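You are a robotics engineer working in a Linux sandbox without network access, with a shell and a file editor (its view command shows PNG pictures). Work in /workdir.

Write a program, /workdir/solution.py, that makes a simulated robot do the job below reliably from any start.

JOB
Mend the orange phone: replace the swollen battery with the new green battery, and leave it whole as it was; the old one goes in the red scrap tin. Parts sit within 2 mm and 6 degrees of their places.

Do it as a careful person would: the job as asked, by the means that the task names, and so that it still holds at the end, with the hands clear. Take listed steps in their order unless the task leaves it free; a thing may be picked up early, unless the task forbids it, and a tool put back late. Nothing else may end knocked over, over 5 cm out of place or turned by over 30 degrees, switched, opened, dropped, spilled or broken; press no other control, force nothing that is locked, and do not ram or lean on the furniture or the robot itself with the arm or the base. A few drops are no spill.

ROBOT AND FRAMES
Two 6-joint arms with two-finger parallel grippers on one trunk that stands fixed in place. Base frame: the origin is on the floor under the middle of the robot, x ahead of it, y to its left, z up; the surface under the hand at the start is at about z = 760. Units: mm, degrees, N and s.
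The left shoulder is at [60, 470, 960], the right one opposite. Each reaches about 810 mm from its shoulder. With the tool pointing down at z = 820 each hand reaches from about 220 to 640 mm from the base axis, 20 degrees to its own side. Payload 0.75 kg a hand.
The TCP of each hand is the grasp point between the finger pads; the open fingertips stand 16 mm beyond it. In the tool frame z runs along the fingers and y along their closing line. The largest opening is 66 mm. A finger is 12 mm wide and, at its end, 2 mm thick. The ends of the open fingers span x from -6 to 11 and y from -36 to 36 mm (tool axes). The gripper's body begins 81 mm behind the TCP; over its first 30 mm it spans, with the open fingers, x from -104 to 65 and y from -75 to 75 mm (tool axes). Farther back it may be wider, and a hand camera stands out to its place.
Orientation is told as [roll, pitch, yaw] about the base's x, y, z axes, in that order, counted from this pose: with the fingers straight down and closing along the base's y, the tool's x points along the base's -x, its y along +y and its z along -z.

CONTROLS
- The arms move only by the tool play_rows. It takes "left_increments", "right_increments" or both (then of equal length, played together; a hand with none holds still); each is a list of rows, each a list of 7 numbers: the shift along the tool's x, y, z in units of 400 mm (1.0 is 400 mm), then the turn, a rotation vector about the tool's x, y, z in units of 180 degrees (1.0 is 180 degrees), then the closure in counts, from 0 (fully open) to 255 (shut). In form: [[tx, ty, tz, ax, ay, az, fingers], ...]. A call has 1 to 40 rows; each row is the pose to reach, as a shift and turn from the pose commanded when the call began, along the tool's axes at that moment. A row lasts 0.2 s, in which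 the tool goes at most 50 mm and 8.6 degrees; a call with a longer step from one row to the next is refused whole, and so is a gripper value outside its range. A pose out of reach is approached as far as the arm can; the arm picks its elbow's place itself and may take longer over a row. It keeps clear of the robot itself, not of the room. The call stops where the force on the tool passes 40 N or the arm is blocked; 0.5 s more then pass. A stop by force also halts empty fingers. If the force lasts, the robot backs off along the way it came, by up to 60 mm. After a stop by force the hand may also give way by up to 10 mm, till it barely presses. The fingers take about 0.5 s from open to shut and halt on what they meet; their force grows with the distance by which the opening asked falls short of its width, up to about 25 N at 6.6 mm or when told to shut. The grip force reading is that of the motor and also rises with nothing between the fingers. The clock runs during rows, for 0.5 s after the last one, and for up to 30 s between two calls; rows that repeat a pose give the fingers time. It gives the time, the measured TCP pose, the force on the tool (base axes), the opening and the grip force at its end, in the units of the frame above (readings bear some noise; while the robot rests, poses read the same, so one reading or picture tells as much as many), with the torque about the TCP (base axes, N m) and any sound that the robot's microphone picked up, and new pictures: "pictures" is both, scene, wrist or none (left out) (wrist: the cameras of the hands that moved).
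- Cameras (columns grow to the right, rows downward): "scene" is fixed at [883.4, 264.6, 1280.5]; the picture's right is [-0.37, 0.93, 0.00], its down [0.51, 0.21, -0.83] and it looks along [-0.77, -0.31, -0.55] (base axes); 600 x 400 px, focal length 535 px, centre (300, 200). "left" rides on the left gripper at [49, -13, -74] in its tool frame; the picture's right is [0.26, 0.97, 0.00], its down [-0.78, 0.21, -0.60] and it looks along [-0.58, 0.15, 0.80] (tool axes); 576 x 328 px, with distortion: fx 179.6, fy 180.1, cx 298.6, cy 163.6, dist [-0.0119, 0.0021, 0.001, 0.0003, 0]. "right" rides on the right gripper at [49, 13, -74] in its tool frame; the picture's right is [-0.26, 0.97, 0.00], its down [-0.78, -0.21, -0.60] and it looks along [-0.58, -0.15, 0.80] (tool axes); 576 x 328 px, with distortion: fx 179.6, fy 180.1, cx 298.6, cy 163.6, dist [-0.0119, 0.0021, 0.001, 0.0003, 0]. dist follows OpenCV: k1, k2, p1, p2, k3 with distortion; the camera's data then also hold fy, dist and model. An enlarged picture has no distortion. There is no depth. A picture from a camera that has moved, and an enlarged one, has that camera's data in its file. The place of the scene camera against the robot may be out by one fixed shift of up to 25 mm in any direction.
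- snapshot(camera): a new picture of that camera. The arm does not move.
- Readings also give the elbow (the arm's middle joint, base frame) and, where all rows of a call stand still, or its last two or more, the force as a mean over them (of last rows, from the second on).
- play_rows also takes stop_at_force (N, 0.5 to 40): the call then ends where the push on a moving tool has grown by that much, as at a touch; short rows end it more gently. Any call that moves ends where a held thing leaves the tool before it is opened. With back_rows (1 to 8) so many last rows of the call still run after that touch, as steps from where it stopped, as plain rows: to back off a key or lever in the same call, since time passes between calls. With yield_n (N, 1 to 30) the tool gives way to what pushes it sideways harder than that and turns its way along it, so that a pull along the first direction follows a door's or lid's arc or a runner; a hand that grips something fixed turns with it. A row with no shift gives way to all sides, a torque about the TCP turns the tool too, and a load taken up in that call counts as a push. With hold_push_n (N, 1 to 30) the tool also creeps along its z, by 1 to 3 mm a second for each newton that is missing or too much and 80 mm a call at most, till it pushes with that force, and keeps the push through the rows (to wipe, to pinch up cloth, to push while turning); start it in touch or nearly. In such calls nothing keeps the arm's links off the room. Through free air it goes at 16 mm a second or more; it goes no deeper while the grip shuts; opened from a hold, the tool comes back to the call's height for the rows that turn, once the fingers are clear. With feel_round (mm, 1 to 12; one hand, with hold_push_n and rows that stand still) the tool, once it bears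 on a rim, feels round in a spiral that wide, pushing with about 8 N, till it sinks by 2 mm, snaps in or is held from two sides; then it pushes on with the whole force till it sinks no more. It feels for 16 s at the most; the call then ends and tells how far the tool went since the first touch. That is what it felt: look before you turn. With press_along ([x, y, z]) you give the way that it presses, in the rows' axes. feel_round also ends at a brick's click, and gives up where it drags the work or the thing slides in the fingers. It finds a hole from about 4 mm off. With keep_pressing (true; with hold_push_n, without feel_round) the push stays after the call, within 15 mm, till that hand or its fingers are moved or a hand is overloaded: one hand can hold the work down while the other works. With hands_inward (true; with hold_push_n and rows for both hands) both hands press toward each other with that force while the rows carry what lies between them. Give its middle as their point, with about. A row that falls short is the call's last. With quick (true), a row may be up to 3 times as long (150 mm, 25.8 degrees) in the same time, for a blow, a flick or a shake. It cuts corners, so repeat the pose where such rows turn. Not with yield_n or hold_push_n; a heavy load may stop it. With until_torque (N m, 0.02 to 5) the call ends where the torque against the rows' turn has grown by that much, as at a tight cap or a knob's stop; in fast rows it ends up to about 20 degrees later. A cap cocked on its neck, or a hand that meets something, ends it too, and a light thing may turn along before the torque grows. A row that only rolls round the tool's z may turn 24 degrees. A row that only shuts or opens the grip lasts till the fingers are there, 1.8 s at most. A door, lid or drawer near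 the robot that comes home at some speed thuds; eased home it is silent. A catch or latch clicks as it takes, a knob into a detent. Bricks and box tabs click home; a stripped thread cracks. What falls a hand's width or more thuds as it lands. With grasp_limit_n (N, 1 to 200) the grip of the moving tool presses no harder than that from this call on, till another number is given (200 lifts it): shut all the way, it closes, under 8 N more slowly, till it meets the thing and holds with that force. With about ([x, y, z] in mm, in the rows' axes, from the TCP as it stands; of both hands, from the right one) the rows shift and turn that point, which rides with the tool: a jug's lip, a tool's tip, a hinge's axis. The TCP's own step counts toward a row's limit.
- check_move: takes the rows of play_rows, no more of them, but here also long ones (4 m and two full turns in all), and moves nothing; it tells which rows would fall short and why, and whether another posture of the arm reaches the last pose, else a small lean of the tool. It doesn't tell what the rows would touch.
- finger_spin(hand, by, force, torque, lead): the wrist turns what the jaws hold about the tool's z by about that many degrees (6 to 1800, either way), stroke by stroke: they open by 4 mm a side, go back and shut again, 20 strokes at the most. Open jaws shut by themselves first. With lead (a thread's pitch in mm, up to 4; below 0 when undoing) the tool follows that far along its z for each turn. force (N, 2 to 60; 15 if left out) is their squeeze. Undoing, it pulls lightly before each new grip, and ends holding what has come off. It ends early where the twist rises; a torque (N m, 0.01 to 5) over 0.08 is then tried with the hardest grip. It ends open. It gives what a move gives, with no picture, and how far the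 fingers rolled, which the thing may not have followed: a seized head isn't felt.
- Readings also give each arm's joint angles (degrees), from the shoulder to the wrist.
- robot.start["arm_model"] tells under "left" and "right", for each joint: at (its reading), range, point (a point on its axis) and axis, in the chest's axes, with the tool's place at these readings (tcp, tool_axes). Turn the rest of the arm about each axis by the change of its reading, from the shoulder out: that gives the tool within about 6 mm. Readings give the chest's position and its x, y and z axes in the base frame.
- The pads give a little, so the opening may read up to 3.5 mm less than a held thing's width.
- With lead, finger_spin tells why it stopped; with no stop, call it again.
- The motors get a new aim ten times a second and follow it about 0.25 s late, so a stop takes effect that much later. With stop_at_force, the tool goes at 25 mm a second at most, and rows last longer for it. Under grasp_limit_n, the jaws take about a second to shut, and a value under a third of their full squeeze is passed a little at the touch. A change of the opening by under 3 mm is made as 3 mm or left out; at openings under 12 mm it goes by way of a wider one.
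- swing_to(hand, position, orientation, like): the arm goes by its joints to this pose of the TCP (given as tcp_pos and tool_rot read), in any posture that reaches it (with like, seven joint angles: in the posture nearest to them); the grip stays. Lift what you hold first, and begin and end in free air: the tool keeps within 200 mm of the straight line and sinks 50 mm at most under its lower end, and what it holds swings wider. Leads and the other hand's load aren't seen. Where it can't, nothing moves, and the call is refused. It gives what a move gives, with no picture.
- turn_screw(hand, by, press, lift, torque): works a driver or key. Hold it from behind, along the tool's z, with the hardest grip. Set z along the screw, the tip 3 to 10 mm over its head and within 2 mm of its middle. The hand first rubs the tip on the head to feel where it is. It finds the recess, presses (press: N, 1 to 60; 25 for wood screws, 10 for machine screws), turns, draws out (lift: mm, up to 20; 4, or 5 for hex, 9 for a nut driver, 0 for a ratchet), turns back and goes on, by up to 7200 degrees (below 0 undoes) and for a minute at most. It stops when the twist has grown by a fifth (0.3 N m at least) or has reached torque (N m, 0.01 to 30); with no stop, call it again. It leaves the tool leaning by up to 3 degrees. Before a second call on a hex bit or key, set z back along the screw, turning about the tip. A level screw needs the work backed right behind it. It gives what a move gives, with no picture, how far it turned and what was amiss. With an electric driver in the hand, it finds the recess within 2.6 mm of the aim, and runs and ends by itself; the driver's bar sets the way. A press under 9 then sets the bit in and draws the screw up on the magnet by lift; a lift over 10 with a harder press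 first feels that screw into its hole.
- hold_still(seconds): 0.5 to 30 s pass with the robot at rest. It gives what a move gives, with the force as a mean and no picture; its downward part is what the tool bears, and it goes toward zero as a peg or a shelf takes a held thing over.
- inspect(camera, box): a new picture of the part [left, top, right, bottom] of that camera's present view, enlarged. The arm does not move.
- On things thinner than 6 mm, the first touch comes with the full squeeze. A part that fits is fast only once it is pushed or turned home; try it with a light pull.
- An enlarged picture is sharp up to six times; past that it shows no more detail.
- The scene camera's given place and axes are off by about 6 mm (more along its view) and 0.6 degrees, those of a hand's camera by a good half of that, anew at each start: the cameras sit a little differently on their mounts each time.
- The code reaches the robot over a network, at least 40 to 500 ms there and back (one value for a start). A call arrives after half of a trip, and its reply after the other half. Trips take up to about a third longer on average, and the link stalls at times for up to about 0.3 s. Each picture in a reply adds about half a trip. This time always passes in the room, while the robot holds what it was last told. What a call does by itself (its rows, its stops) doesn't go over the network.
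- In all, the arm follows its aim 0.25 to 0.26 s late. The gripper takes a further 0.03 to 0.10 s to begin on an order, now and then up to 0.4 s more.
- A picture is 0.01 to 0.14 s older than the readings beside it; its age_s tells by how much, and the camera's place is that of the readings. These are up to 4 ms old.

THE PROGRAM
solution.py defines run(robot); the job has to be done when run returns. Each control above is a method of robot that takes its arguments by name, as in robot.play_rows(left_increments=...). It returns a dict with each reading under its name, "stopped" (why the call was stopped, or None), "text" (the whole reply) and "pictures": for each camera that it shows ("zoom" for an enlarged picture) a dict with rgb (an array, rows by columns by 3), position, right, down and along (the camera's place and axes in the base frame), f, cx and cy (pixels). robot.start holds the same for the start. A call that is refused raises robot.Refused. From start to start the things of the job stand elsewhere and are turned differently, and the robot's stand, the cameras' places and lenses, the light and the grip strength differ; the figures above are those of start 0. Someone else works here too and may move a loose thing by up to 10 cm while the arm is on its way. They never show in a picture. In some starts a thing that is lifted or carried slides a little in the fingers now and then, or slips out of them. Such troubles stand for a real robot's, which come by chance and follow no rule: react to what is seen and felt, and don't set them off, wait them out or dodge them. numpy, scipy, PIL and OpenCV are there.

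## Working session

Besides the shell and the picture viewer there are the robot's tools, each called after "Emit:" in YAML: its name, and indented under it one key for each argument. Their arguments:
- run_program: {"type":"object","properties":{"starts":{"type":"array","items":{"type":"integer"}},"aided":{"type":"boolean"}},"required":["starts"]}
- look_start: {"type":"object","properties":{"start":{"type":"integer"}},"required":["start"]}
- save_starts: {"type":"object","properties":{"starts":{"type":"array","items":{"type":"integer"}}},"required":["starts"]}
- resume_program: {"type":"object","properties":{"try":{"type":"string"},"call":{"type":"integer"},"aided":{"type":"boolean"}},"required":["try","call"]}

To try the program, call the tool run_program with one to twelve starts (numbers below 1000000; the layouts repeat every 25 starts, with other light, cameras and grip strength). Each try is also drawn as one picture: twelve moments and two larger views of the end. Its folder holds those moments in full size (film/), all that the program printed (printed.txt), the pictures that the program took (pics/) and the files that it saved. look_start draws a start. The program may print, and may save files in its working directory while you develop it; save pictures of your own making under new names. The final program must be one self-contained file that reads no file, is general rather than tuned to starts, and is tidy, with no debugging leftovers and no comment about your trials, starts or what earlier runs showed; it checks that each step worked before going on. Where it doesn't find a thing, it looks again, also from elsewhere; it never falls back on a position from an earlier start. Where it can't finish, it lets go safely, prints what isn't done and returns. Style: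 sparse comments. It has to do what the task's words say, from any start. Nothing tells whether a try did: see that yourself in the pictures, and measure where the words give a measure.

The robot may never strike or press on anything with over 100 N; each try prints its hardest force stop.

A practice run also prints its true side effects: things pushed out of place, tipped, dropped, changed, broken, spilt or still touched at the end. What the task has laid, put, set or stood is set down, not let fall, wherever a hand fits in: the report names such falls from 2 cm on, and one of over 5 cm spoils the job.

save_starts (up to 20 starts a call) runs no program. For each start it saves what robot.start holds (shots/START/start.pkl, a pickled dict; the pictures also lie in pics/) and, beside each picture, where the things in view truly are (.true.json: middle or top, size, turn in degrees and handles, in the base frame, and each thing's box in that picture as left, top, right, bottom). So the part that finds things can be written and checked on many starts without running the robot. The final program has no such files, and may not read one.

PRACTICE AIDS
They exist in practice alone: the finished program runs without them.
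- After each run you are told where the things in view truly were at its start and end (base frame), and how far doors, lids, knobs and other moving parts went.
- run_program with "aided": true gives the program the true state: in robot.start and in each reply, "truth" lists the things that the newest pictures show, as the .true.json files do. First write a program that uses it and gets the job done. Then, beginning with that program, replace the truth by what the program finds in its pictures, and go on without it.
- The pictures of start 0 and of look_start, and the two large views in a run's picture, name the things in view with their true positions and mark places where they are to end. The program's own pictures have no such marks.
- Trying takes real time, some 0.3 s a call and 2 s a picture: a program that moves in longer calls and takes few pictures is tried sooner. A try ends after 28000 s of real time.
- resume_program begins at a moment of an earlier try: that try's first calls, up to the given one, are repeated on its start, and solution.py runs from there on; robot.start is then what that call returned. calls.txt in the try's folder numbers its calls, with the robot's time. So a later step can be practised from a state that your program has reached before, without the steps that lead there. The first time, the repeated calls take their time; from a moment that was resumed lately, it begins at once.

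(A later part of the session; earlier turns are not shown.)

```bash
cd /workdir && awk '/== fit the new/{f=1} f' runs/051_start113/log.txt | cut -c1-190 | sed -n 1,120p
```

```text
== fit the new battery  (call 265, t 410.0)
   truth: phone [337, -15, 767] y266 t0 | new [458, -59, 779] y22 t0 | door [429, 53, 762] y270 t0 | old [447, 196, 767] y250 t0
CHECKPOINT stepfitbattery 265
   fetch new battery right [0. 0. 1.6 0. 0. 0. ] 1.55
   #268 right wide new at [458.7 -51.3 771.4 0.1 -0.5 15.3] tip [-2.7 -4.4 51.2 0.2 0.4 6.3] [[0.77, 0.92]]
   #269 right zoom new at [458.4 -51.3 770.6 0.3 -0.1 15.5] tip [-2.9 -4.3 52. -0. -0. 6.1] 0.76
   right settled 1 [1.6 0.9 0.5] [ 0.1 -0.2 0.1] F [-3.9 -5. -0.3]
   #272 right zoom new at [455.7 -52.4 771.2 0.3 -0. 15.4] tip [ 4.5 1.2 11.2 0.1 -0.2 0.2] 0.75
   right settled 6 [-1. -0.4 -0.4] [-0.2 0.1 0. ] F [ 0. 0.2 -2.7]
   #279 right zoom new at [455.6 -53.4 770.9 0.2 -0.1 15. ] tip [-0.6 0.5 1.4 -0.1 0.3 0.5] 0.78
   #281 right zoom new at [455.6 -52.9 771.1 0.2 -0.1 15. ] tip [-0.6 0.4 1.8 0. 0.1 0.5] 0.72
DROPPED new battery
Trouble: injected drop of the new battery
   at call 286 [('left', array([298.7, 219.8, 964.2]), 65.9, array([ 2.1, -1.9, -0.3])), ('right', array([420.8, -58.6, 798.2]), 0.0, array([ 1.1,  1.1, -1.5]))]
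   truth: phone [337, -15, 767] y266 t0 | new [399, -80, 767] y-90 t10 | door [429, 53, 762] y270 t0 | old [447, 196, 767] y250 t0
   #293 scene new MOVED to [396.3 -78.5 761. 0.3 0.7 -87.3] from [420.2 -59.1 760. 0. 0. -71.7] 0
   fetch new battery right [ 0. 0. 3.3 0. 20. 0. ] 3.71
   #295 right wide new at [401. -74.8 760.1 0.1 0.2 -95.3] tip [ 3.7 -6. 48.9 -0. 20. 7.9] [[1.03, 0.91], [0.8, 0.45]]
   #296 right zoom new at [401.3 -74.9 761.4 10.9 3. -96.1] tip [ 1.4 2.9 48. -11.8 18.5 5.1] 0.97
   right settled 2 [ 1.4 -1.6 -2.3] [-0.3 0.3 -0.1] F [-2. -2.2 2. ]
   #300 right zoom new at [400.2 -75.7 763.7 10.6 6.1 -95.7] tip [ 0.4 -1.4 6.8 0.1 16.5 0. ] 1.0
   right settled 3 [-0.3 -0.2 0.1] [-0. -0.1 0.3] F [1. 0.7 1.2]
   #304 right zoom new at [400.4 -76.9 763.8 10.5 5.7 -95.7] tip [-1.5 -0.6 3.3 0.2 20.4 0.3] 1.0
   #306 right zoom new at [400.6 -77.6 763.8 9.6 5.8 -95.9] tip [-1.5 0.1 3.3 1. 20.4 0.5] 1.0
   #309 right held new at [ 412. -62.3 797.2 0.8 0.6 -100.6] tip [-1.5 0.1 3. 0. 19.8 0. ] 0.94
   #309 right wide phone at [ 344.7 -0.3 759.8 1.2 1.8 -101. ] tip [45.2 78.8 40.4 -0.5 18.6 0.3] [[0.74, 0.94]]
   #310 right held new at [ 412. -62.3 797.1 0.8 1. -100.7] tip [-1.5 0.1 3.2 0. 19.5 0.2] 0.95
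   #310 right zoom phone at [ 345. -0.4 759.9 1.2 1.7 -100.7] tip [45.7 78.3 40.1 -0.5 18.7 0. ] 0.94
DROPPED new battery
Trouble: injected drop of the new battery
   at call 315 [('left', array([298.6, 219.9, 964.2]), 65.9, array([ 2. , -2. , -0.4])), ('right', array([377.6, -16. , 799.9]), 0.0, array([-0.6, -1.1,  0.3]))]
   truth: phone [337, -15, 767] y266 t0 | new [380, -23, 763] y264 t0 | door [429, 53, 762] y270 t0 | old [447, 196, 767] y250 t0
   fetch new battery left [ 0. 0. 2.5 0. -10. 0. ] 4.13
   #324 left wide new at [380. -19.7 758.1 -0.1 -0.2 -92.9] tip [-2.4 -3.6 47.2 0.1 -9. -7.9] [[1.03, 0.85], [0.7, 0.41]]
   #325 left zoom new at [380.3 -20.3 755.8 1. -0.5 -92.4] tip [-2.7 -3.1 49.5 -1. -8.9 -8.1] 0.9
   left settled 0 [-0.9 0.3 2.6] [ 0.6 -0.1 -0.2] F [ 0.8 -0.2 1.1]
   #327 left zoom new at [380.6 -20.1 755.9 -0.2 -0.2 -92.4] tip [-0.8 -0.2 13.8 1.2 -9.7 -0.5] 0.95
   left settled 1 [3.6 2.6 7.4] [-0.4 -0.6 0.1] F [ 0.3 0.5 13.4]
   #330 left zoom new at [381.9 -20.7 755.7 0.4 -0.6 -91. ] tip [ 3.2 1.2 10. -0.2 -10.6 -1.5] 0.93
   narrowed 40.0
   left settled 0 [3. 3.2 7.8] [-0.3 0. -1.6] F [ 0. 1.1 14.7]
   #334 left zoom new at [382. -20.5 756. 0.1 -0.4 -91.1] tip [ 3.3 3.2 9.9 0.7 -11. -0.8] 0.94
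   narrowed 35.9
   left settled 1 [2.5 2.6 4.9] [-0.6 -0.6 -0.2] F [-0.9 0.7 10.8]
   #339 left zoom new at [381.8 -20.9 755.6 0.4 -0.5 -90.9] tip [ 2.1 2.9 7.7 0.3 -10.6 -0. ] 0.94
   narrowed 35.9
   left settled 0 [1.6 3.1 5.4] [-0.3 -0.4 -0. ] F [ 2.3 -1.5 12.5]
   #343 left zoom new at [381.9 -20.3 756. 0.4 -0.3 -90.9] tip [ 2.3 2.9 7.5 0.6 -10.6 -0.1] 0.96
   narrowed 35.9
Trouble: the fingers do not get to the new battery
   at call 345 [('left', array([385.6, -22.7, 765.1]), 35.9, array([-2.2,  2.9,  0.2])), ('right', array([ 299.7, -221.1,  966.1]), 65.6, array([ 2.3,  2.6, -0.1]))]
   truth: phone [339, -20, 767] y266 t0 | new [381, -23, 763] y266 t0 | door [429, 53, 762] y270 t0 | old [447, 196, 767] y250 t0
   fetch new battery left [-14. 0. 2.5 0. -10. 0. ] 4.64
   #350 left wide new at [382.8 -22.5 755.8 0.5 0.7 -90.9] tip [-15.8 -1.5 44.9 -0.1 -10.6 -0.4] [[0.97, 0.79], [0.73, 0.47]]
   #351 left zoom new at [382.7 -20.8 756.3 0.5 -0.4 -90.9] tip [-13.3 -1.3 44.7 -0.1 -9.5 -0.3] 0.95
   left settled 0 [-1.6 -0.2 2.9] [ 0.6 0.2 -0.1] F [ 0.1 -0.5 1.8]
   #353 left zoom new at [382.6 -20.1 756. 0.7 0.1 -90.9] tip [-15. -0. 14.2 -0.4 -9.9 -0.1] 0.94
   left settled 1 [2.4 2.4 6.1] [-0.1 0.4 -0.1] F [ 0.3 1.7 10.2]
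   #356 left zoom new at [384.9 -21.2 755.3 0.9 -0.4 -90.6] tip [-12.6 0.3 9.5 0.2 -10.3 -0.3] 0.74
   narrowed 40.0
   left settled 1 [2.1 1. 6.9] [-0.5 -0.2 -0.3] F [-2.3 2.9 15.7]
   #361 left zoom new at [384.6 -20.6 755.7 0.4 -0.2 -90.7] tip [-11.3 1.2 8.9 0.6 -10.6 -0.3] 0.85
   narrowed 35.9
   left settled 1 [2.5 2.2 6.9] [-0.6 -0.3 -0. ] F [-1.1 3.4 15.6]
   #366 left zoom new at [384.9 -20.8 756.3 0.5 -0. -90.6] tip [-11.7 2. 8.7 0.1 -11. -0. ] 0.81
   narrowed 35.9
   left settled 0 [2.4 2.4 6.1] [-0.5 -0.2 -0.1] F [-1.1 2.4 12.5]
   #370 left zoom new at [385.1 -21. 756.1 0.4 -0. -90.6] tip [-11.8 2.3 8.7 0.5 -10.8 -0.2] 0.79
   narrowed 35.9
Trouble: the fingers do not get to the new battery
   at call 372 [('left', array([388.1,  -9. , 766.4]), 35.9, array([-2.8,  3.3,  0. ])), ('right', array([ 299.9, -221.2,  966. ]), 65.6, array([ 2. ,  2.5, -0.3]))]
   truth: phone [342, -24, 767] y266 t0 | new [383, -23, 763] y266 t0 | door [429, 53, 762] y270 t0 | old [447, 196, 767] y250 t0
   #375 scene phone MOVED to [344.3 -22.9 766.3 0.5 -0.8 -93.5] from [ 345. -0.4 759.9 1.2 1.7 -100.7] 0
   fetch new battery left [ 0. 0. 3.3 0. -20. 0. ] 4.99
   #377 left wide new at [386.3 -22.5 756.4 0.4 0.6 -90.5] tip [ -1.2 -1. 47.2 0.2 -20.1 -0.3] [[0.93, 0.78], [0.7, 0.43], [0.69, 0.42]]
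   #378 left zoom new at [386.2 -21.1 756.2 -0. -0.9 -90.9] tip [ 1.4 -1.3 47.3 0.6 -18.7 -0.1] 0.83
   left settled 0 [-1.2 0.5 3. ] [ 0.3 -0.1 -0.1] F [0.8 0.1 0.9]
   #380 left zoom new at [386.6 -21.6 757.1 1.3 -0.1 -90.4] tip [ -1.8 0.4 13.3 -1.3 -20.5 -0.1] 0.78
   left settled 1 [0.9 3.7 6.3] [-0.5 0.4 0.1] F [ 0. 2.2 14.9]
   #383 left zoom new at [389.7 -21.6 756.7 0.2 -0.2 -90.3] tip [ 1. 0.5 10. 1.3 -20.8 -0. ] 0.76
   narrowed 40.0
   left settled 1 [2.4 1.1 6.4] [-0.7 -0.5 0.4] F [-3.5 4.4 13.7]
   #388 left zoom new at [390.2 -21.3 756.7 0.6 0.4 -89.9] tip [ 2.7 0.7 9.7 -0.1 -21.2 0.1] 0.78
   narrowed 35.9
   left settled 0 [3.6 0.7 7. ] [-0.9 -0. 0.2] F [-0.9 1.9 12.1]
   #392 left zoom new at [392.3 -21.7 757.4 -0.2 -0.3 -90.3] tip [ 3.2 -1.5 9.5 1.1 -20.1 -0.1] 0.79
   narrowed 35.9
   left settled 1 [ 3.9 -0.5 5.9] [-0.5 -0.4 0. ] F [-5. 5.5 14.7]
   #397 left zoom new at [393.1 -22.1 757.3 -0.3 -0.4 -90.1] tip [ 3.6 -1.4 9.2 0.2 -20.4 -0.3] 0.73
   narrowed 35.9
Trouble: the fingers do not get to the new battery
   at call 399 [('left', array([392.7, -26. , 767.9]), 35.9, array([-2.6,  2.7,  0.4])), ('right', array([ 299.9, -221.2,  966. ]), 65.6, array([ 2.3,  2. , -0.1]))]
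   truth: phone [349, -31, 767] y266 t0 | new [390, -24, 763] y266 t0 | door [429, 53, 762] y270 t0 | old [447, 196, 767] y250 t0
   fetch new battery left [-14. 0. 1.6 0. 0. 0. ] 5.46
   #404 left wide new at [390.2 -22.4 754.9 0.3 -0.2 -91.3] tip [-14.5 0.7 45. -0.8 0.4 1.2] [[0.96, 0.94], [0.71, 0.52], [0.71, 0.45]]
   #405 left zoom new at [390.3 -22. 753.8 0.2 -1.4 -91.1] tip [-13.2 0.7 46.4 -0.7 1.6 1. ] 0.78
   left settled 1 [-0.4 0. 0.8] [ 0.3 0. -0. ] F [ 4.5 -5.4 1.9]
   #408 left zoom new at [390.5 -22.2 754.6 0.2 -0.9 -90.8] tip [-14.6 -0.1 11.2 -0.1 -0.2 -0.4] 0.81
   left settled 0 [2.7 2.7 9.5] [-0.2 0.1 -0.4] F [-4.5 6.6 7.3]
   #410 left zoom new at [393. -22.3 754.3 0.5 -1. -90.7] tip [-11.2 0.3 11.3 0.3 -0.9 -0.3] 0.79
   narrowed 40.0
   left settled 1 [3.6 2.6 9.9] [-0.7 -0.5 -0.4] F [ 0.4 -0.9 17.5]
   #415 left zoom new at [393.6 -22.5 754.2 0.4 -1. -90.8] tip [-10.4 2. 11.6 0.7 -0.9 -0.3] 0.83
   narrowed 35.9
   left settled 0 [2.2 2.4 6.2] [-0.5 -0.7 -0.4] F [ 2.5 -3.1 16.2]
   #419 left zoom new at [393.7 -22.2 754.7 0.6 -0.3 -90.7] tip [-11.6 2.5 7. 0.6 -1.4 -0.3] 0.94
   narrowed 35.9
   left settled 1 [2. 3.3 5.5] [-0.9 -0.6 -0.1] F [ 1.7 -0.4 13.9]
   #424 left zoom new at [393.5 -22.4 754.9 0.5 -0.3 -90.7] tip [-12.2 3.4 6.8 0.6 -1. 0. ] 0.95
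   narrowed 35.9
Trouble: the fingers do not get to the new battery
   at call 426 [('left', array([396.7,  -9.7, 762.1]), 35.9, array([-3. ,  4.1, -0.2])), ('right', array([ 299.8, -221.3,  965.9]), 65.6, array([2.1, 2.4, 0.2]))]
   truth: phone [351, -36, 767] y267 t0 | new [393, -24, 763] y266 t0 | door [429, 53, 762] y270 t0 | old [447, 196, 767] y250 t0
   fetch new battery left [ 0. 0. 3.3 0. 20. 180. ] 5.8
   #431 left wide new at [396.8 -22.5 758.4 -0.1 0.3 -90. ] tip [ -0.8 -4.2 42.5 -0.5 20.2 178.9] [[0.92, 0.91]]
   #432 left zoom new at [396.8 -22.4 758.4 0.3 0.6 -90.1] tip [ -0.9 -3.9 42.5 -0.1 20.5 179.3] 1.0
   left settled 0 [1.3 1.5 2.2] [ 0.3 0.2 -0.1] F [-2.2 2.7 1.2]
   #434 left zoom new at [397. -22.9 758.6 1.3 0.3 -89.9] tip [ -1.7 -1.4 13.2 1.2 19.5 -180. ] 1.0
   left settled 1 [-2.7 -4.1 5.9] [-0.5 -0.2 0.1] F [-1. 2.8 13.5]
   #437 left zoom new at [400.5 -24.4 758.1 1.9 1. -89.7] tip [ 1.1 0.8 9.7 0.5 21.4 -179.3] 1.0
```

```bash
cd /workdir && awk '/== put the swollen/{f=1} /== fit the new/{f=0} f' runs/051_start119/log.txt | cut -c1-230 | tail -62
```

```text
   #173 left zoom old at [305.3 165. 755.9 1.4 0.9 -85.4] tip [ 50.4 76.4 63.9 0.9 11.4 149. ] 0.99
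   #175 left wide old at [309.1 168.9 757. -0. -0.3 -85. ] tip [ 5.1 -4.2 60.7 -0.2 9.5 179.5] [[1.0, 0.99], [0.7, 0.45]]
   #176 left zoom old at [309.1 168.9 757.7 0.7 0.3 -84.9] tip [ 4.4 -3.4 60.1 0.6 10.2 179.6] 1.0
   scrapped 91.02 -2.29
   fetch swollen battery left [ 0. 0. 2.5 0. 10. 0. ] 0.0
   #179 left wide old at [306.8 169.4 756. -0.1 -0.2 -85.2] tip [ 0.7 3.7 48.5 0.7 10.6 0.4] [[0.84, 0.93], [0.75, 0.63], [0.72, 0.62]]
   #180 left zoom old at [306.7 169.5 756.1 0.2 -0.9 -85.2] tip [ 1.4 4.1 48.4 0.4 11.3 0.4] 0.99
   left settled 1 [-0.8 -0.3 0.4] [ 0.4 0. -0.3] F [-0.9 0.4 1.6]
   #183 left zoom old at [306.5 170.1 756.9 1.1 -1. -84.9] tip [-0.2 -0.1 10.8 -0.9 10.4 -0.8] 0.88
   left settled 2 [-1. -0.3 -0.3] [ 0.3 0.4 -0. ] F [-0.4 1.5 2.8]
   #186 left zoom old at [306.3 170. 756.8 1.2 -1.4 -84.9] tip [-1.1 -0.1 2.3 -0.4 10.8 -0.1] 0.88
   #188 left zoom old at [307.3 170. 756.8 1.5 -1.1 -85. ] tip [-0.9 -0.3 2. -0.4 10.3 0. ] 0.86
#190 t253.4 left at [366.3 184.6 800.5] lag [ 0.   0.  -2.3] F [-1.6  2.3  0.7] q [ 45.4  31.   93.9  -4.6  63.2 -35.3] aim [0. 0. 0. 0. 0. 0.] open 0.0 ['stopped in row 6 (left hand): the held thing left the tool; the commanded p
Trouble: stopped in row 6 (left hand): the held thing left the tool; the commanded pose is now the measured one
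   at call 190 [('left', array([366.3, 184.6, 800.5]), 0.0, array([-1.6,  2.3,  0.7])), ('right', array([ 299.5, -283.6,  965.3]), 65.5, array([1.7, 1.4, 0.2]))]
   truth: phone [332, 39, 767] y266 t0 | new [431, -64, 779] y-7 t0 | door [427, 55, 762] y266 t0 | old [358, 185, 763] y267 t0
   #199 left wide old at [358.3 184. 756. 0.2 0.1 -89.4] tip [ 0.1 8.8 66.2 -0.3 -0.3 6.7] [[1.02, 0.96]]
   #200 left zoom old at [358.1 184. 755.7 1. 1.9 -89.6] tip [-2. 10. 66.3 -1.4 -1.9 7. ] 1.0
   scrapped 42.48 -4.3
   fetch swollen battery left [0. 0. 1.6 0. 0. 0. ] 3.8
   #203 left wide old at [357.6 185. 755.9 0.2 0.1 -89.4] tip [ 2.4 0.3 46.3 0.9 1.8 -0.5] [[0.94, 0.98]]
   #204 left zoom old at [357.5 184.8 755.6 1.1 1.6 -89.5] tip [ 1. 1.2 46.7 0. 0.3 -0.3] 1.0
   left settled 0 [ 4.6 3.9 12.1] [-0.3 -0.4 0.1] F [-7.4 5.8 34.1]
   #207 left zoom old at [357.5 184.8 755.7 0.9 1.7 -89.5] tip [ 4.2 4.1 23.3 1.3 -1.2 0.4] 0.99
#208 t285.0 left at [361.7 179.  779.5] lag [ 0.   0.  -2.3] F [-0.8  0.6  4.7] q [ 44.1  28.  103.6   0.6  47.2 -45.4] aim [0. 0. 0. 0. 0. 0.] open 44.8 ['stopped in row 2 (left hand): the force on the tool passed its limit at 43
Trouble: stopped in row 2 (left hand): the force on the tool passed its limit at 43 N (the readings are from after the stop); the commanded pose is now the measured one
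   at call 208 [('left', array([361.7, 179. , 779.5]), 44.8, array([-0.8,  0.6,  4.7])), ('right', array([ 299.5, -283.6,  965.3]), 65.5, array([ 0.1, -0.3, -0.1]))]
   truth: phone [332, 39, 767] y266 t0 | new [431, -64, 779] y-7 t0 | door [427, 55, 762] y266 t0 | old [358, 185, 763] y267 t0
   #213 left wide old at [358.3 184.7 755.9 0.2 0.4 -89.6] tip [-13.8 0.4 61.5 -0.1 9.5 -0.1] [[0.92, 0.99], [0.66, 0.47]]
   #214 left zoom old at [358.1 184.8 755.2 1.1 1.5 -89.7] tip [-15. 1.6 61.9 -1.1 8.4 -0.2] 1.0
   scrapped 42.37 -4.82
   fetch swollen battery left [-14. 0. 2.5 0. 10. 0. ] 4.2
   #217 left wide old at [357.6 184.9 755.6 0.3 0.4 -89.7] tip [-13.8 0.5 46.5 0.7 11.4 0.2] [[0.89, 0.98]]
   #218 left zoom old at [357.5 184.9 755.1 1.1 1.3 -89.6] tip [-14.7 1.3 46.7 -0.1 10.5 -0. ] 1.0
   left settled 0 [ 2.4 4.6 12.6] [ 0.1 -0.7 0.5] F [-8.1 6.2 31.3]
   #221 left zoom old at [357.5 184.9 755. 1. 1.9 -89.6] tip [-12.1 4.8 23.7 1.3 8.7 1.1] 0.99
#222 t311.9 left at [362.1 194.9 779.7] lag [ 0.   0.  -2.3] F [-1.6  0.6  7.4] q [ 46.1  30.7  99.4  -7.8  56.4 -37.9] aim [0. 0. 0. 0. 0. 0.] open 44.8 ['stopped in row 2 (left hand): the force on the tool passed its limit at 48
Trouble: stopped in row 2 (left hand): the force on the tool passed its limit at 48 N (the readings are from after the stop); the commanded pose is now the measured one
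   at call 222 [('left', array([362.1, 194.9, 779.7]), 44.8, array([-1.6,  0.6,  7.4])), ('right', array([ 299.5, -283.6,  965.3]), 65.5, array([-0.6, -0.4,  0.4]))]
   truth: phone [332, 39, 767] y266 t0 | new [431, -64, 779] y-7 t0 | door [427, 55, 762] y266 t0 | old [358, 185, 763] y267 t0
   #227 left wide old at [356.8 185.6 755.3 0.1 0.2 -89.9] tip [-1.4 0.9 63.1 -0.1 19.7 0.4] [[0.88, 0.94]]
   #228 left zoom old at [356.5 185.8 755.5 -0.1 0.4 -89.9] tip [-1.5 1.1 62.9 0.1 19.5 0.5] 1.0
   scrapped 43.7 -4.5
   fetch swollen battery left [ 0. 0. 3.3 0. 20. 0. ] 4.6
   #231 left wide old at [356.6 185.6 755.4 0.1 0.1 -90. ] tip [-2.2 1.1 46.8 -0.3 20.5 -0.1] [[0.87, 0.94]]
   #232 left zoom old at [356.5 185.8 755.4 0.4 0.4 -89.9] tip [-2.3 1.4 46.7 -0.6 20.2 -0.2] 0.99
   left settled 0 [-0.6 1.2 3. ] [ 0.2 -0.1 0. ] F [ 1. -0.3 1. ]
   #234 left zoom old at [355.4 185.7 755.5 0.8 0.5 -89.8] tip [-0.7 2.4 14. -0.3 20. -0.2] 0.98
   left settled 2 [-0.6 -1.4 0.6] [0.2 0. 0.1] F [-4.2 3. 9.4]
   #238 left zoom old at [355.2 186.3 755.8 0.7 0.7 -89.7] tip [-0. -1.2 3.6 0.2 20.3 -0.1] 0.99
   #240 left zoom old at [356.9 186. 756. 1.1 0.4 -89.7] tip [-0.1 -0.2 3.4 0.1 20.3 -0.2] 0.98
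   #243 left held old at [422.7 199.3 797.1 -0.2 0.3 -81.3] tip [ 0.1 -0.1 2.8 -0. 19.9 -0.2] 0.99
   #243 left wide tin at [431.7 193.1 756.9 1.6 0.8 -78. ] tip [-8.5 -6.4 43.1 -1.9 19.3 -4.1] [[0.47, 1.0]]
   #244 left held old at [422.7 199.3 797. -0.2 0.5 -81.3] tip [ 0.1 -0.1 2.9 -0. 19.7 -0.2] 0.99
   #244 left zoom tin at [431.6 193.3 757.3 2. 1. -78. ] tip [-8.4 -6. 42.7 -2.3 19. -4.2] 0.99
   #247 left held old at [432. 192.5 794.7 -0.1 -0.4 -78.3] tip [ 0.1 -0.1 3. 0. 19.9 -0.2] 0.99
   left lowered 3 [-0.5 1. 11.2 0.2 0. 0.2] F [-2.6 2.7 10.6]
   #256 left wide old at [433.3 194. 761.2 0.2 0.1 -77.7] tip [-0. -2. 52.7 -0.3 20.1 -0.5] [[1.01, 0.97]]
   #257 left zoom old at [433.4 194.1 760.1 1. 0.4 -77.6] tip [-0.3 -1.3 53.8 -1.2 19.7 -0.9] 1.0
   #258 left wide tin at [433.3 192.5 756.8 1.8 0.5 -77.8] tip [-1.9 -0.1 57.1 -1.9 19.7 -1. ] [[0.65, 1.0]]
   #259 left zoom tin at [433.4 192.3 757.3 2.1 1.2 -77.8] tip [-2.7 0.2 56.6 -2.3 19. -1. ] 0.98
   scrapped -26.05 2.85
```

```bash
cd /workdir && cat mk.sh final.sh && wc -l src/*.py && ls runs | tail -5
```

```text
cat src/geo.py src/see.py src/arm.py src/bench.py src/plan.py src/dev.py src/job.py $(for a in "$@"; do echo src/$a.py; done) > solution.py
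python3 -m py_compile solution.py
cat src/geo.py src/see.py src/arm.py src/bench.py src/plan.py src/job.py | grep -v '#DEV$' | python3 -c "
import sys,re
t=sys.stdin.read()
t=re.sub(r'\n{4,}','\n\n\n',t)
t=re.sub(r'([^\n])\n\n(class |def |[A-Z_]+ = )',r'\1\n\n\n\2',t) if 0 else t
open('solution.py','w').write(t)"
python3 -m py_compile solution.py && python3 dev/names.py solution.py; wc solution.py
  295 src/arm.py
   92 src/bench.py
  122 src/dev.py
   87 src/geo.py
  480 src/job.py
  162 src/plan.py
  295 src/see.py
   66 src/x1.py
   36 src/x10.py
   32 src/x2.py
   44 src/x3.py
   33 src/x4.py
   29 src/x5.py
   20 src/x6.py
   11 src/x7.py
   34 src/x8.py
   13 src/x9.py
   45 src/xh.py
 1896 total
051_start114
051_start117
051_start118
051_start119
051_start120
```

```bash
cd /workdir && cat src/job.py
```

```text
LOOK = 45
ATTEMPTS = 12
PULLS = [(4, 0, 0)] + [(1.5, 0, 0)] * 5 + [(1.5, 1.5, 0)] * 7 + [(1, 1.5, 1.5)] * 16


class Job:
    def __init__(s, robot):
        s.robot, s.rig = robot, Rig(robot)
        s.hands = s.rig.hands
        s.site = site = Site(s.hands)
        s.phone, s.door, s.old, s.new, s.tin = site.phone, site.door, site.old, site.new, site.tin
        s.scene = Picture(robot.start['pictures']['scene'])
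        s.shift, s.home = np.zeros(3), None

    # Seeing

    def glance(s, things, fresh=False):
        """Checks with the scene camera where these things lie, and gives those that it sees."""
        s.scene = Picture(s.rig.call('snapshot', camera='scene')['pictures']['scene'])
        s.scene.place[:3, 3] += s.shift
        for held in filter(None, map(s.site.held, s.hands)):
            s.scene.hide(held.box())
        found = {thing: find(s.scene, thing.kind, thing.T, 330 if thing.misses else 130) for thing in things}
        for thing, T in found.items():
            seen(s, None, s.scene, thing, T, 0, 'scene')  #DEV
            if T is not None and (fresh or thing.misses or moved(T, thing.T)):
                thing.T = pose(*cast(s.scene.place[:3, 3], T[:3, 3], thing.T[2, 3]), yaw=heading(T))
        return [thing for thing in things if found[thing] is not None]

    def survey(s, fresh=False):
        """Finds the loose things again; the hands look for what stays missing."""
        things = [thing for thing in s.site.lying(but=s.site.rest) if thing is not s.old or thing.misses]
        found = s.glance(things, fresh)
        for thing in things:
            if thing.misses > (thing in found):
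                s.hunt(thing)
        if s.new.within is None and not s.new.upsets and s.new.T[2, 3] > BENCH + REST.top - 4:
            s.site.rest.T = raised(level(s.new.T), BENCH - s.new.T[2, 3])

    def hunt(s, thing):
        stands = sorted(lattice((280, 380), (-200, -70, 70, 200)), key=lambda p: np.linalg.norm(p + (60, 0) - thing.T[:2, 3]))
        for x, y in stands:
            hand = s.hands[int(y < 0)]
            s.fly(hand, tips(x, y, BENCH + 110))
            pic = s.view(hand)
            s.park(hand)
            for z in (thing.T[2, 3], BENCH):
                T = find(pic, thing.kind, pose(x + 60, y, z, yaw=heading(thing.T)), 180)
                note('hunt', thing.name, x, y, pic.found)  #DEV
                if T is not None:
                    thing.T, thing.misses = T, 0
                    return
        raise Trouble(f'the {thing.name} is not to be seen')

    def view(s, hand, around=None, part=None):
        """A picture in which the part under the hand is measured anew and then left out."""
        part = part or s.site.held(hand)
        pic = hand.picture(around if around is None or part is None else np.vstack([around, part.box()]))
        if part:
            if part.within is hand:
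                T, share = track(pic, [part.clamped()], part.kind, (0.3, 3, 2))
            else:
                T, share = track(pic, [part.T], part.kind, (2, 2, 10))
            seen(s, hand, pic, part, T, share, 'held')  #DEV
            if share > 0.5:
                part.T = T
            pic.hide(part.box())
        return pic

    def look(s, hand, thing, reach=0, part=None):
        """Measures a thing from the hand; with a reach, after searching that far round where it should be."""
        T, tilt = thing.T, 1
        truing = reach and thing is s.phone and not s.site.held(hand)
        if reach:
            pic = s.view(hand, part=part)
            for dz, tilt in ((0, 2), (10, 15), (-12, 2)):
                T = find(pic, thing.kind, raised(thing.T, dz), reach, tilt)
                if T is not None:
                    break
            seen(s, hand, pic, thing, T, pic.found, 'wide')  #DEV
        if T is not None:
            pic = s.view(hand, apply(T, thing.kind.corners), part)
            askew = thing.upsets and thing is not s.phone
            turns = (15, 15, 20) if truing or askew else (tilt, tilt, 20)
            T, share = track(pic, [T], thing.kind, turns)
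            if share < (0.95 if askew else 0.8):
                leans = lattice((-14, 0, 14), (-14, 0, 14)) if askew else [(0, 0)]
                T, share = track(pic, [T] + [level(T) @ pose(0, 0, 0, *lean) for lean in leans], thing.kind, turns)
            seen(s, hand, pic, thing, T, share, 'zoom')  #DEV
            T = T if share > 0.62 else None
        if T is None:
            thing.misses += 1
            raise Trouble(f'the {thing.name} is not where it was')
        if truing and lean_of(hand.raw(T)) < 10 and abs(T[2, 3] - BENCH) < 18:
            T = hand.true_up(T)
            note(hand.side, 'skew', rel(frame(hand.skew))[3:], 'lift', hand.lift)  #DEV
        thing.T, thing.misses = T, 0

    def approach(s, hand, thing, go, reach=130):
        """Goes to where a thing should be and looks, until it is there."""
        for looks_left in (2, 1, 0):
            expected = thing.T
            go()
            try:
                s.look(hand, thing, reach)
            except Trouble:
                if not (looks_left and s.site.held(hand)):
                    raise
                s.glance([thing])
            else:
                if not moved(thing.T, expected, 30):
                    return
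        raise Trouble(f'the {thing.name} does not stay put')

    def visit(s, thing):
        _, hand, grip, _ = cheapest([s.site.route(thing, thing.T, [thing.T])], f'way to reach the {thing.name}')
        s.approach(hand, thing, lambda: s.fly(hand, raised(level(thing.T) @ grip, LOOK + 15)))
        return hand

    # Moving

    def fly(s, hand, goal):
        way = [raised(T, BENCH + 70 - T[2, 3]) for T in (hand.T, goal) if T[2, 3] < BENCH + 62]
        hand.travel(*way, goal)

    def park(s, hand):
        goal = s.site.parking(hand, s.scene.place[:3, 3])
        if np.linalg.norm((goal - hand.T)[:3, 3]) > 30:
            hand.asked = WIDE
            s.fly(hand, goal)

    def take(s, hand, thing, grip):
        sight = s.phone if thing is s.door and thing.within is s.phone else thing
        planned, hand.asked = thing.T, thing.kind.width + PLAY
        s.approach(hand, sight, lambda: s.fly(hand, raised(thing.T @ grip, LOOK)), 35 if thing.within else 130)
        if moved(thing.T, planned, 35):
            raise Trouble(f'the {thing.name} lies elsewhere')
        above = thing.kind.top + 6 - grip[2, 3]
        hand.travel(thing.T @ raised(grip, above + 4))
        hand.settle(thing.T @ raised(grip, above), (2, 2, 3))
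        s.look(hand, sight)
        for _ in range(4):
            hand.settle(thing.T @ grip, (1, 1, 0.7))
            s.look(hand, sight)
            off = np.abs(error(inv(thing.T) @ hand.T, grip))
            if np.all(off < (2, 2, 1.2, 3, 4, 3)):
                break
            if off[2] > 1.2 and hand.force[2] > TOUCH:
                s.rig.relax(hand)
                hand.jaws(max(hand.asked - 4.5, thing.kind.width + 2))
                note('narrowed', hand.opening)  #DEV
        if np.any(off[:3] > (5, 4, 2.5)):
            raise Trouble(f'the fingers do not get to the {thing.name}')
        hand.jaws(0)
        if not hand.grips(thing.kind):
            raise Trouble(f'the fingers missed the {thing.name}')
        s.look(hand, sight)

    def release(s, hand):
        if hand.asked == 0:
            s.rig.relax(hand)
            hand.jaws(min(hand.opening + PLAY, WIDE))
        thing = s.site.held(hand)
        if thing:
            thing.pass_to(None)
            thing.upsets = int(not s.site.clear(thing))
        if hand.T[2, 3] < BENCH + 45:
            hand.travel(raised(hand.T, BENCH + 55 - hand.T[2, 3]))

    def carry(s, thing, goal):
        """Brings a held thing over a goal, just high enough to clear all that lies on the bench."""
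        hand = thing.within
        for T, speed in ((thing.T, 8), (goal, 15)):
            hand.travel(raised(T, CARRY - T[2, 3]) @ inv(thing.place), speed=speed, load=apply(thing.place, thing.kind.corners))
            if not hand.grips(thing.kind):
                raise Trouble(f'the {thing.name} has slipped')

    def lay(s, thing, goal):
        hand = thing.within
        s.view(hand, thing.box())
        hand.travel(raised(goal, 9) @ inv(thing.place), speed=10)
        hand.lower(raised(goal, -12) @ inv(thing.place))
        s.release(hand)
        thing.T = goal
        s.look(hand, thing, 130)

    def put(s, thing, goal):
        s.carry(thing, goal)
        s.lay(thing, goal)

    def fetch(s, thing, goals, seating=False):
        """Takes a thing with a hand and a grip that get it to one of the goals, by way of a free place if need be."""
        hemmed = seating and thing.within is None and thing.upsets > 1
        if hemmed or s.site.route(thing, thing.T, goals, seating)[0] == np.inf:
            stop = s.site.stopover(thing, goals, seating)
            hand = s.fetch(thing, [stop])
            s.put(thing, stop)
            s.park(hand)
        cost, hand, grip, _ = cheapest([s.site.route(thing, thing.T, goals, seating)], f'grip for the {thing.name}')
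        note('fetch', thing.name, hand.side, reltip(grip), cost)  #DEV
        thing.tried(grip)
        try:
            s.take(hand, thing, grip)
        finally:
            thing.upsets += 1
        s.site.assign(thing, hand, inv(hand.T) @ thing.T)
        return hand

    def pull_out(s, part):
        """One hand holds the phone down while the other pulls a latched part off it."""
        if s.site.roles(s.phone.T)[0] + s.site.hindrance(s.phone, s.phone.T, HOLD) > 2.5 or not s.site.clear(s.phone):
            s.shift_phone(s.site.workplace())
        _, holder, worker = cheapest([s.site.roles(s.phone.T)], 'way to reach the phone with both hands')
        s.take(holder, s.phone, HOLD)
        for _ in range(6):
            if holder.force[2] < 17:
                s.rig.load({holder: UP * (holder.force[2] - 21) * 0.6})
        s.rig.catches = 0
        s.take(worker, part, part.pull)
        start, place, gap = worker.T, inv(worker.T) @ part.T, (worker.T - holder.T)[2, 3]

        def parted():
            return (worker.T - holder.T)[2, 3] > gap + 10 and holder.grips(s.phone.kind)

        try:
            s.rig.relax(worker)
            for up, down, apart in PULLS:
                apart = apart * s.phone.T[:3, 0]
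                s.rig.load({worker: up * UP - apart, holder: apart - down * UP * (holder.force[2] < 25.5)})
                if s.rig.catches < 0:
                    worker.travel(raised(start, 22), speed=5)
                note('pull', worker.T[2, 3] - start[2, 3], worker.force, np.linalg.norm(worker.force), 'at', worker.T[:3, 3], 'holder', holder.T[:3, 3], holder.force, s.rig.catches)  #DEV
                if parted() or np.linalg.norm(worker.force) > 31 or not (worker.grips(part.kind) and holder.grips(s.phone.kind)):
                    break
        finally:
            if parted() and worker.grips(part.kind) or s.rig.catches < 0 and not worker.grips(part.kind):
                s.site.assign(part, worker, place)
        if part.within is s.phone:
            raise Trouble(f'the {part.name} did not come loose')
        s.release(holder)
        s.park(holder)

    def shift_phone(s, goal):
        note('phone to', rel(goal))  #DEV
        hand = s.fetch(s.phone, [goal])
        if s.home is None:
            s.home = level(s.phone.T)
        s.put(s.phone, goal)
        s.park(hand)

    def misfit(s, part):
        """How far a part is from its seat, against what a snap needs."""
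        off = undelta(inv(s.phone.T @ part.seat) @ part.T)
        note('misfit', off)  #DEV
        return (np.abs(off) / (1.3, 1.0, 3.0, 5, 4, 2.5)).max()

    def snapped(s):
        return s.rig.catches > 0

    def line_up(s, hand, part):
        """Sets a held part lightly on its seat, again and again until it lies true."""
        def aim(back, up):
            return s.phone.T @ pose(-back * (part is s.door), 0, up) @ part.seat @ inv(part.place)

        hand.travel(aim(4, 14), speed=10)
        hand.settle(aim(3, 9), (1.5, 1.5, 2))
        for attempt in range(5):
            s.look(hand, s.phone)
            hand.settle(aim(1.5, 4), (0.6, 0.6, 1))
            s.look(hand, s.phone)
            hand.lower(aim(0.6, -3), 1.2)
            s.look(hand, s.phone)
            if s.snapped() or s.misfit(part) < 1 + 0.2 * attempt:
                return
            hand.travel(aim(1.5, 5))
        raise Trouble(f'the {part.name} does not line up')

    def press(s, hand, limit):
        for _ in range(14):
            if s.snapped() or hand.force[2] > limit:
                break
            s.rig.load({hand: -3 * UP})
            note('press', hand.T[:3, 3], hand.force, s.rig.catches)  #DEV

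    def in_seat(s, hand, part):
        s.look(hand, s.phone, part=part)
        return s.misfit(part) < 2

    def press_from_above(s, hand, part):
        if not s.in_seat(hand, part):
            raise Trouble(f'the {part.name} is not in its seat')
        top = frame(hand.T[:3, :3], apply(part.T, (part.kind.middle - 2, 0, part.kind.top)))
        hand.jaws(0)
        hand.travel(raised(top, 10), speed=10)
        hand.settle(raised(top, 7), (2, 2, 2))
        hand.lower(raised(top, -6))
        s.press(hand, 32)
        s.rig.relax(hand)
        hand.travel(raised(hand.T, 45))
        hand.jaws(WIDE)

    def tug(s, hand, part):
        """Lifts a part that lies on the phone; if the phone comes along, it is fast and is set down again."""
        home = level(s.phone.T)
        hand.travel(raised(hand.T, 12), speed=4)
        s.phone.T = raised(s.phone.T, 6)
        s.look(hand, s.phone, 40)
        note('tug', (part.T - s.phone.T @ part.seat)[:3, 3])  #DEV
        if np.linalg.norm((part.T - s.phone.T @ part.seat)[:3, 3]) > 6:
            return False
        s.rig.catches = 1
        s.site.assign(part, s.phone, part.seat)
        s.phone.pass_to(hand)
        s.lay(s.phone, home)
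        return True

    def seat(s, part):
        """Fits a part and presses it home. If no snap is heard, the next attempt tries it with a light pull."""
        if part.within is s.phone and s.snapped():
            return
        hand = s.fetch(part, [s.phone.T @ part.seat], seating=True)
        if s.phone.covers(part.T) and s.tug(hand, part):
            return
        s.approach(hand, s.phone, lambda: s.carry(part, s.site.lookout(part)))
        s.carry(part, s.phone.T @ part.seat)
        s.rig.catches, seated = 0, False
        try:
            s.line_up(hand, part)
            s.press(hand, 26)
            s.release(hand)
            if not s.snapped():
                s.press_from_above(hand, part)
                seated = s.in_seat(hand, part)
        finally:
            if seated or s.snapped():
                s.site.assign(part, s.phone, part.seat)
        if not s.snapped():
            raise Trouble(f'the {part.name} was not heard to snap in')
        s.look(hand, s.phone)

    def empty_hands(s):
        s.rig.relax(*(hand for hand in s.hands if hand.asked == 0))
        for hand in sorted(s.hands, key=lambda h: s.site.held(h) is not None):
            thing = s.site.held(hand)
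            if thing:
                hand.jaws(0)
                if hand.grips(thing.kind):
                    s.glance([other for other in s.site.lying() if other.misses and other.kind.edges])
                    s.put(thing, s.site.aside(thing))
                else:
                    thing.pass_to(None)
                    thing.T, thing.upsets = pose(*thing.T[:2, 3], BENCH, yaw=heading(thing.T)), 1
            s.release(hand)
            s.park(hand)

    def recover(s):
        """Leaves both hands empty and parked, and what they held on the bench."""
        for _ in range(4):
            try:
                return s.empty_hands()
            except (Trouble, s.robot.Refused) as trouble:
                print('Trouble:', trouble)
                troubled(s)  #DEV
        for hand in s.hands:
            with contextlib.suppress(Trouble, s.robot.Refused):
                if s.site.held(hand):
                    hand.lower(raised(hand.T, -60), 3)
                s.release(hand)

    # The steps

    def get_ready(s):
        """Finds the things, then lines up the hands' cameras with the fingers and the scene camera with the hands."""
        site = s.site
        for thing in (s.phone, s.new, s.tin):
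            T = find(s.scene, thing.kind, thing.T, 330)
            if T is not None:
                thing.T, thing.misses = pose(*cast(s.scene.place[:3, 3], T[:3, 3], thing.T[2, 3]), yaw=heading(T)), 0
        site.rest.T = raised(s.new.T, -REST.top)
        site.bench = Bench(s.scene, site.lying())
        for hand in s.hands:
            s.park(hand)
        for hand in s.hands:
            s.calibrate(hand)
            s.park(hand)
        s.survey()
        s.park(s.visit(s.phone))
        T = s.phone.T
        s.survey(fresh=True)
        shift = np.r_[(T - s.phone.T)[:2, 3], 0]
        note('shift', shift)  #DEV
        if np.linalg.norm(shift) > 60:
            raise Trouble('the cameras disagree about the phone')
        s.shift += shift
        site.bench.shift = s.shift
        s.survey(fresh=True)

    def calibrate(s, hand):
        ground = Thing('ground', Kind(-20, 70, 65, 0))
        stands = [(cost + hand.strain(T @ tips(z=90)) + np.linalg.norm((T - hand.T)[:2, 3]) / 300, T)
                  for cost, T in s.site.places(ground, (-30, 0, 30))]
        for cost, T in sorted(stands, key=lambda stand: stand[0])[:100:20] + [(0, pose(330, 0, BENCH))]:
            if cost < np.inf:
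                s.fly(hand, T @ tips(z=90))
                if hand.calibrate():
                    return
        raise Trouble(f'the {hand.side} camera does not make out its fingers')

    def open_phone(s):
        if s.door.within is s.phone:
            s.pull_out(s.door)
        elif s.site.clear(s.door):
            return
        else:
            s.fetch(s.door, [s.door.T])
        s.put(s.door, s.site.aside(s.door))

    def scrap_old(s):
        def goal():
            grip = inv(s.old.place)
            return cheapest(((hand.effort(T @ grip), T) for T in s.site.in_tin()), 'way to the tin')[1]

        def landed(hand):
            if s.tin.covers(s.old.T):
                s.look(hand, s.tin, 40)
            if s.site.scrapped():
                s.old.pass_to(s.tin)
            return s.old.within is s.tin

        if s.old.within is s.phone:
            s.pull_out(s.old)
        elif s.old.within is None:
            hand = s.visit(s.old)
            if not landed(hand):
                s.park(hand)
                s.fetch(s.old, s.site.in_tin())
        if s.old.within in s.hands:
            hand = s.old.within
            s.approach(hand, s.tin, lambda: s.carry(s.old, goal()))
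            s.put(s.old, goal())
            if not landed(hand):
                raise Trouble('the swollen battery does not lie flat in the tin')

    def put_back(s):
        s.seat(s.door)
        if s.home is not None and moved(s.phone.T, s.site.near(s.phone, s.home)):
            s.shift_phone(s.site.near(s.phone, s.home))
        if not s.snapped():
            raise Trouble('the door has come loose again')

    def attempt(s, step):
        for _ in range(ATTEMPTS):
            try:
                if s.site.bench:
                    s.survey()
                step()
                for hand in s.hands:
                    s.park(hand)
                return True
            except (Trouble, s.robot.Refused) as trouble:
                print('Trouble:', trouble)
                troubled(s)  #DEV
                s.recover()
        return False


def run(robot):
    robot = Counted(robot)  #DEV
    job = Job(robot)
    steps = [('find the things', job.get_ready), ('take off the door', job.open_phone),
             ('put the swollen battery in the tin', job.scrap_old), ('fit the new battery', lambda: job.seat(job.new)),
             ('refit the door', lambda: job.seat(job.door)), ('put the phone back', job.put_back)]
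    for k, (name, step) in enumerate(steps):
        begin(job, name)  #DEV
        if not job.attempt(step):
            print('Not done:', ', '.join(name for name, _ in steps[k:]))
            return
    print('Done.')
```

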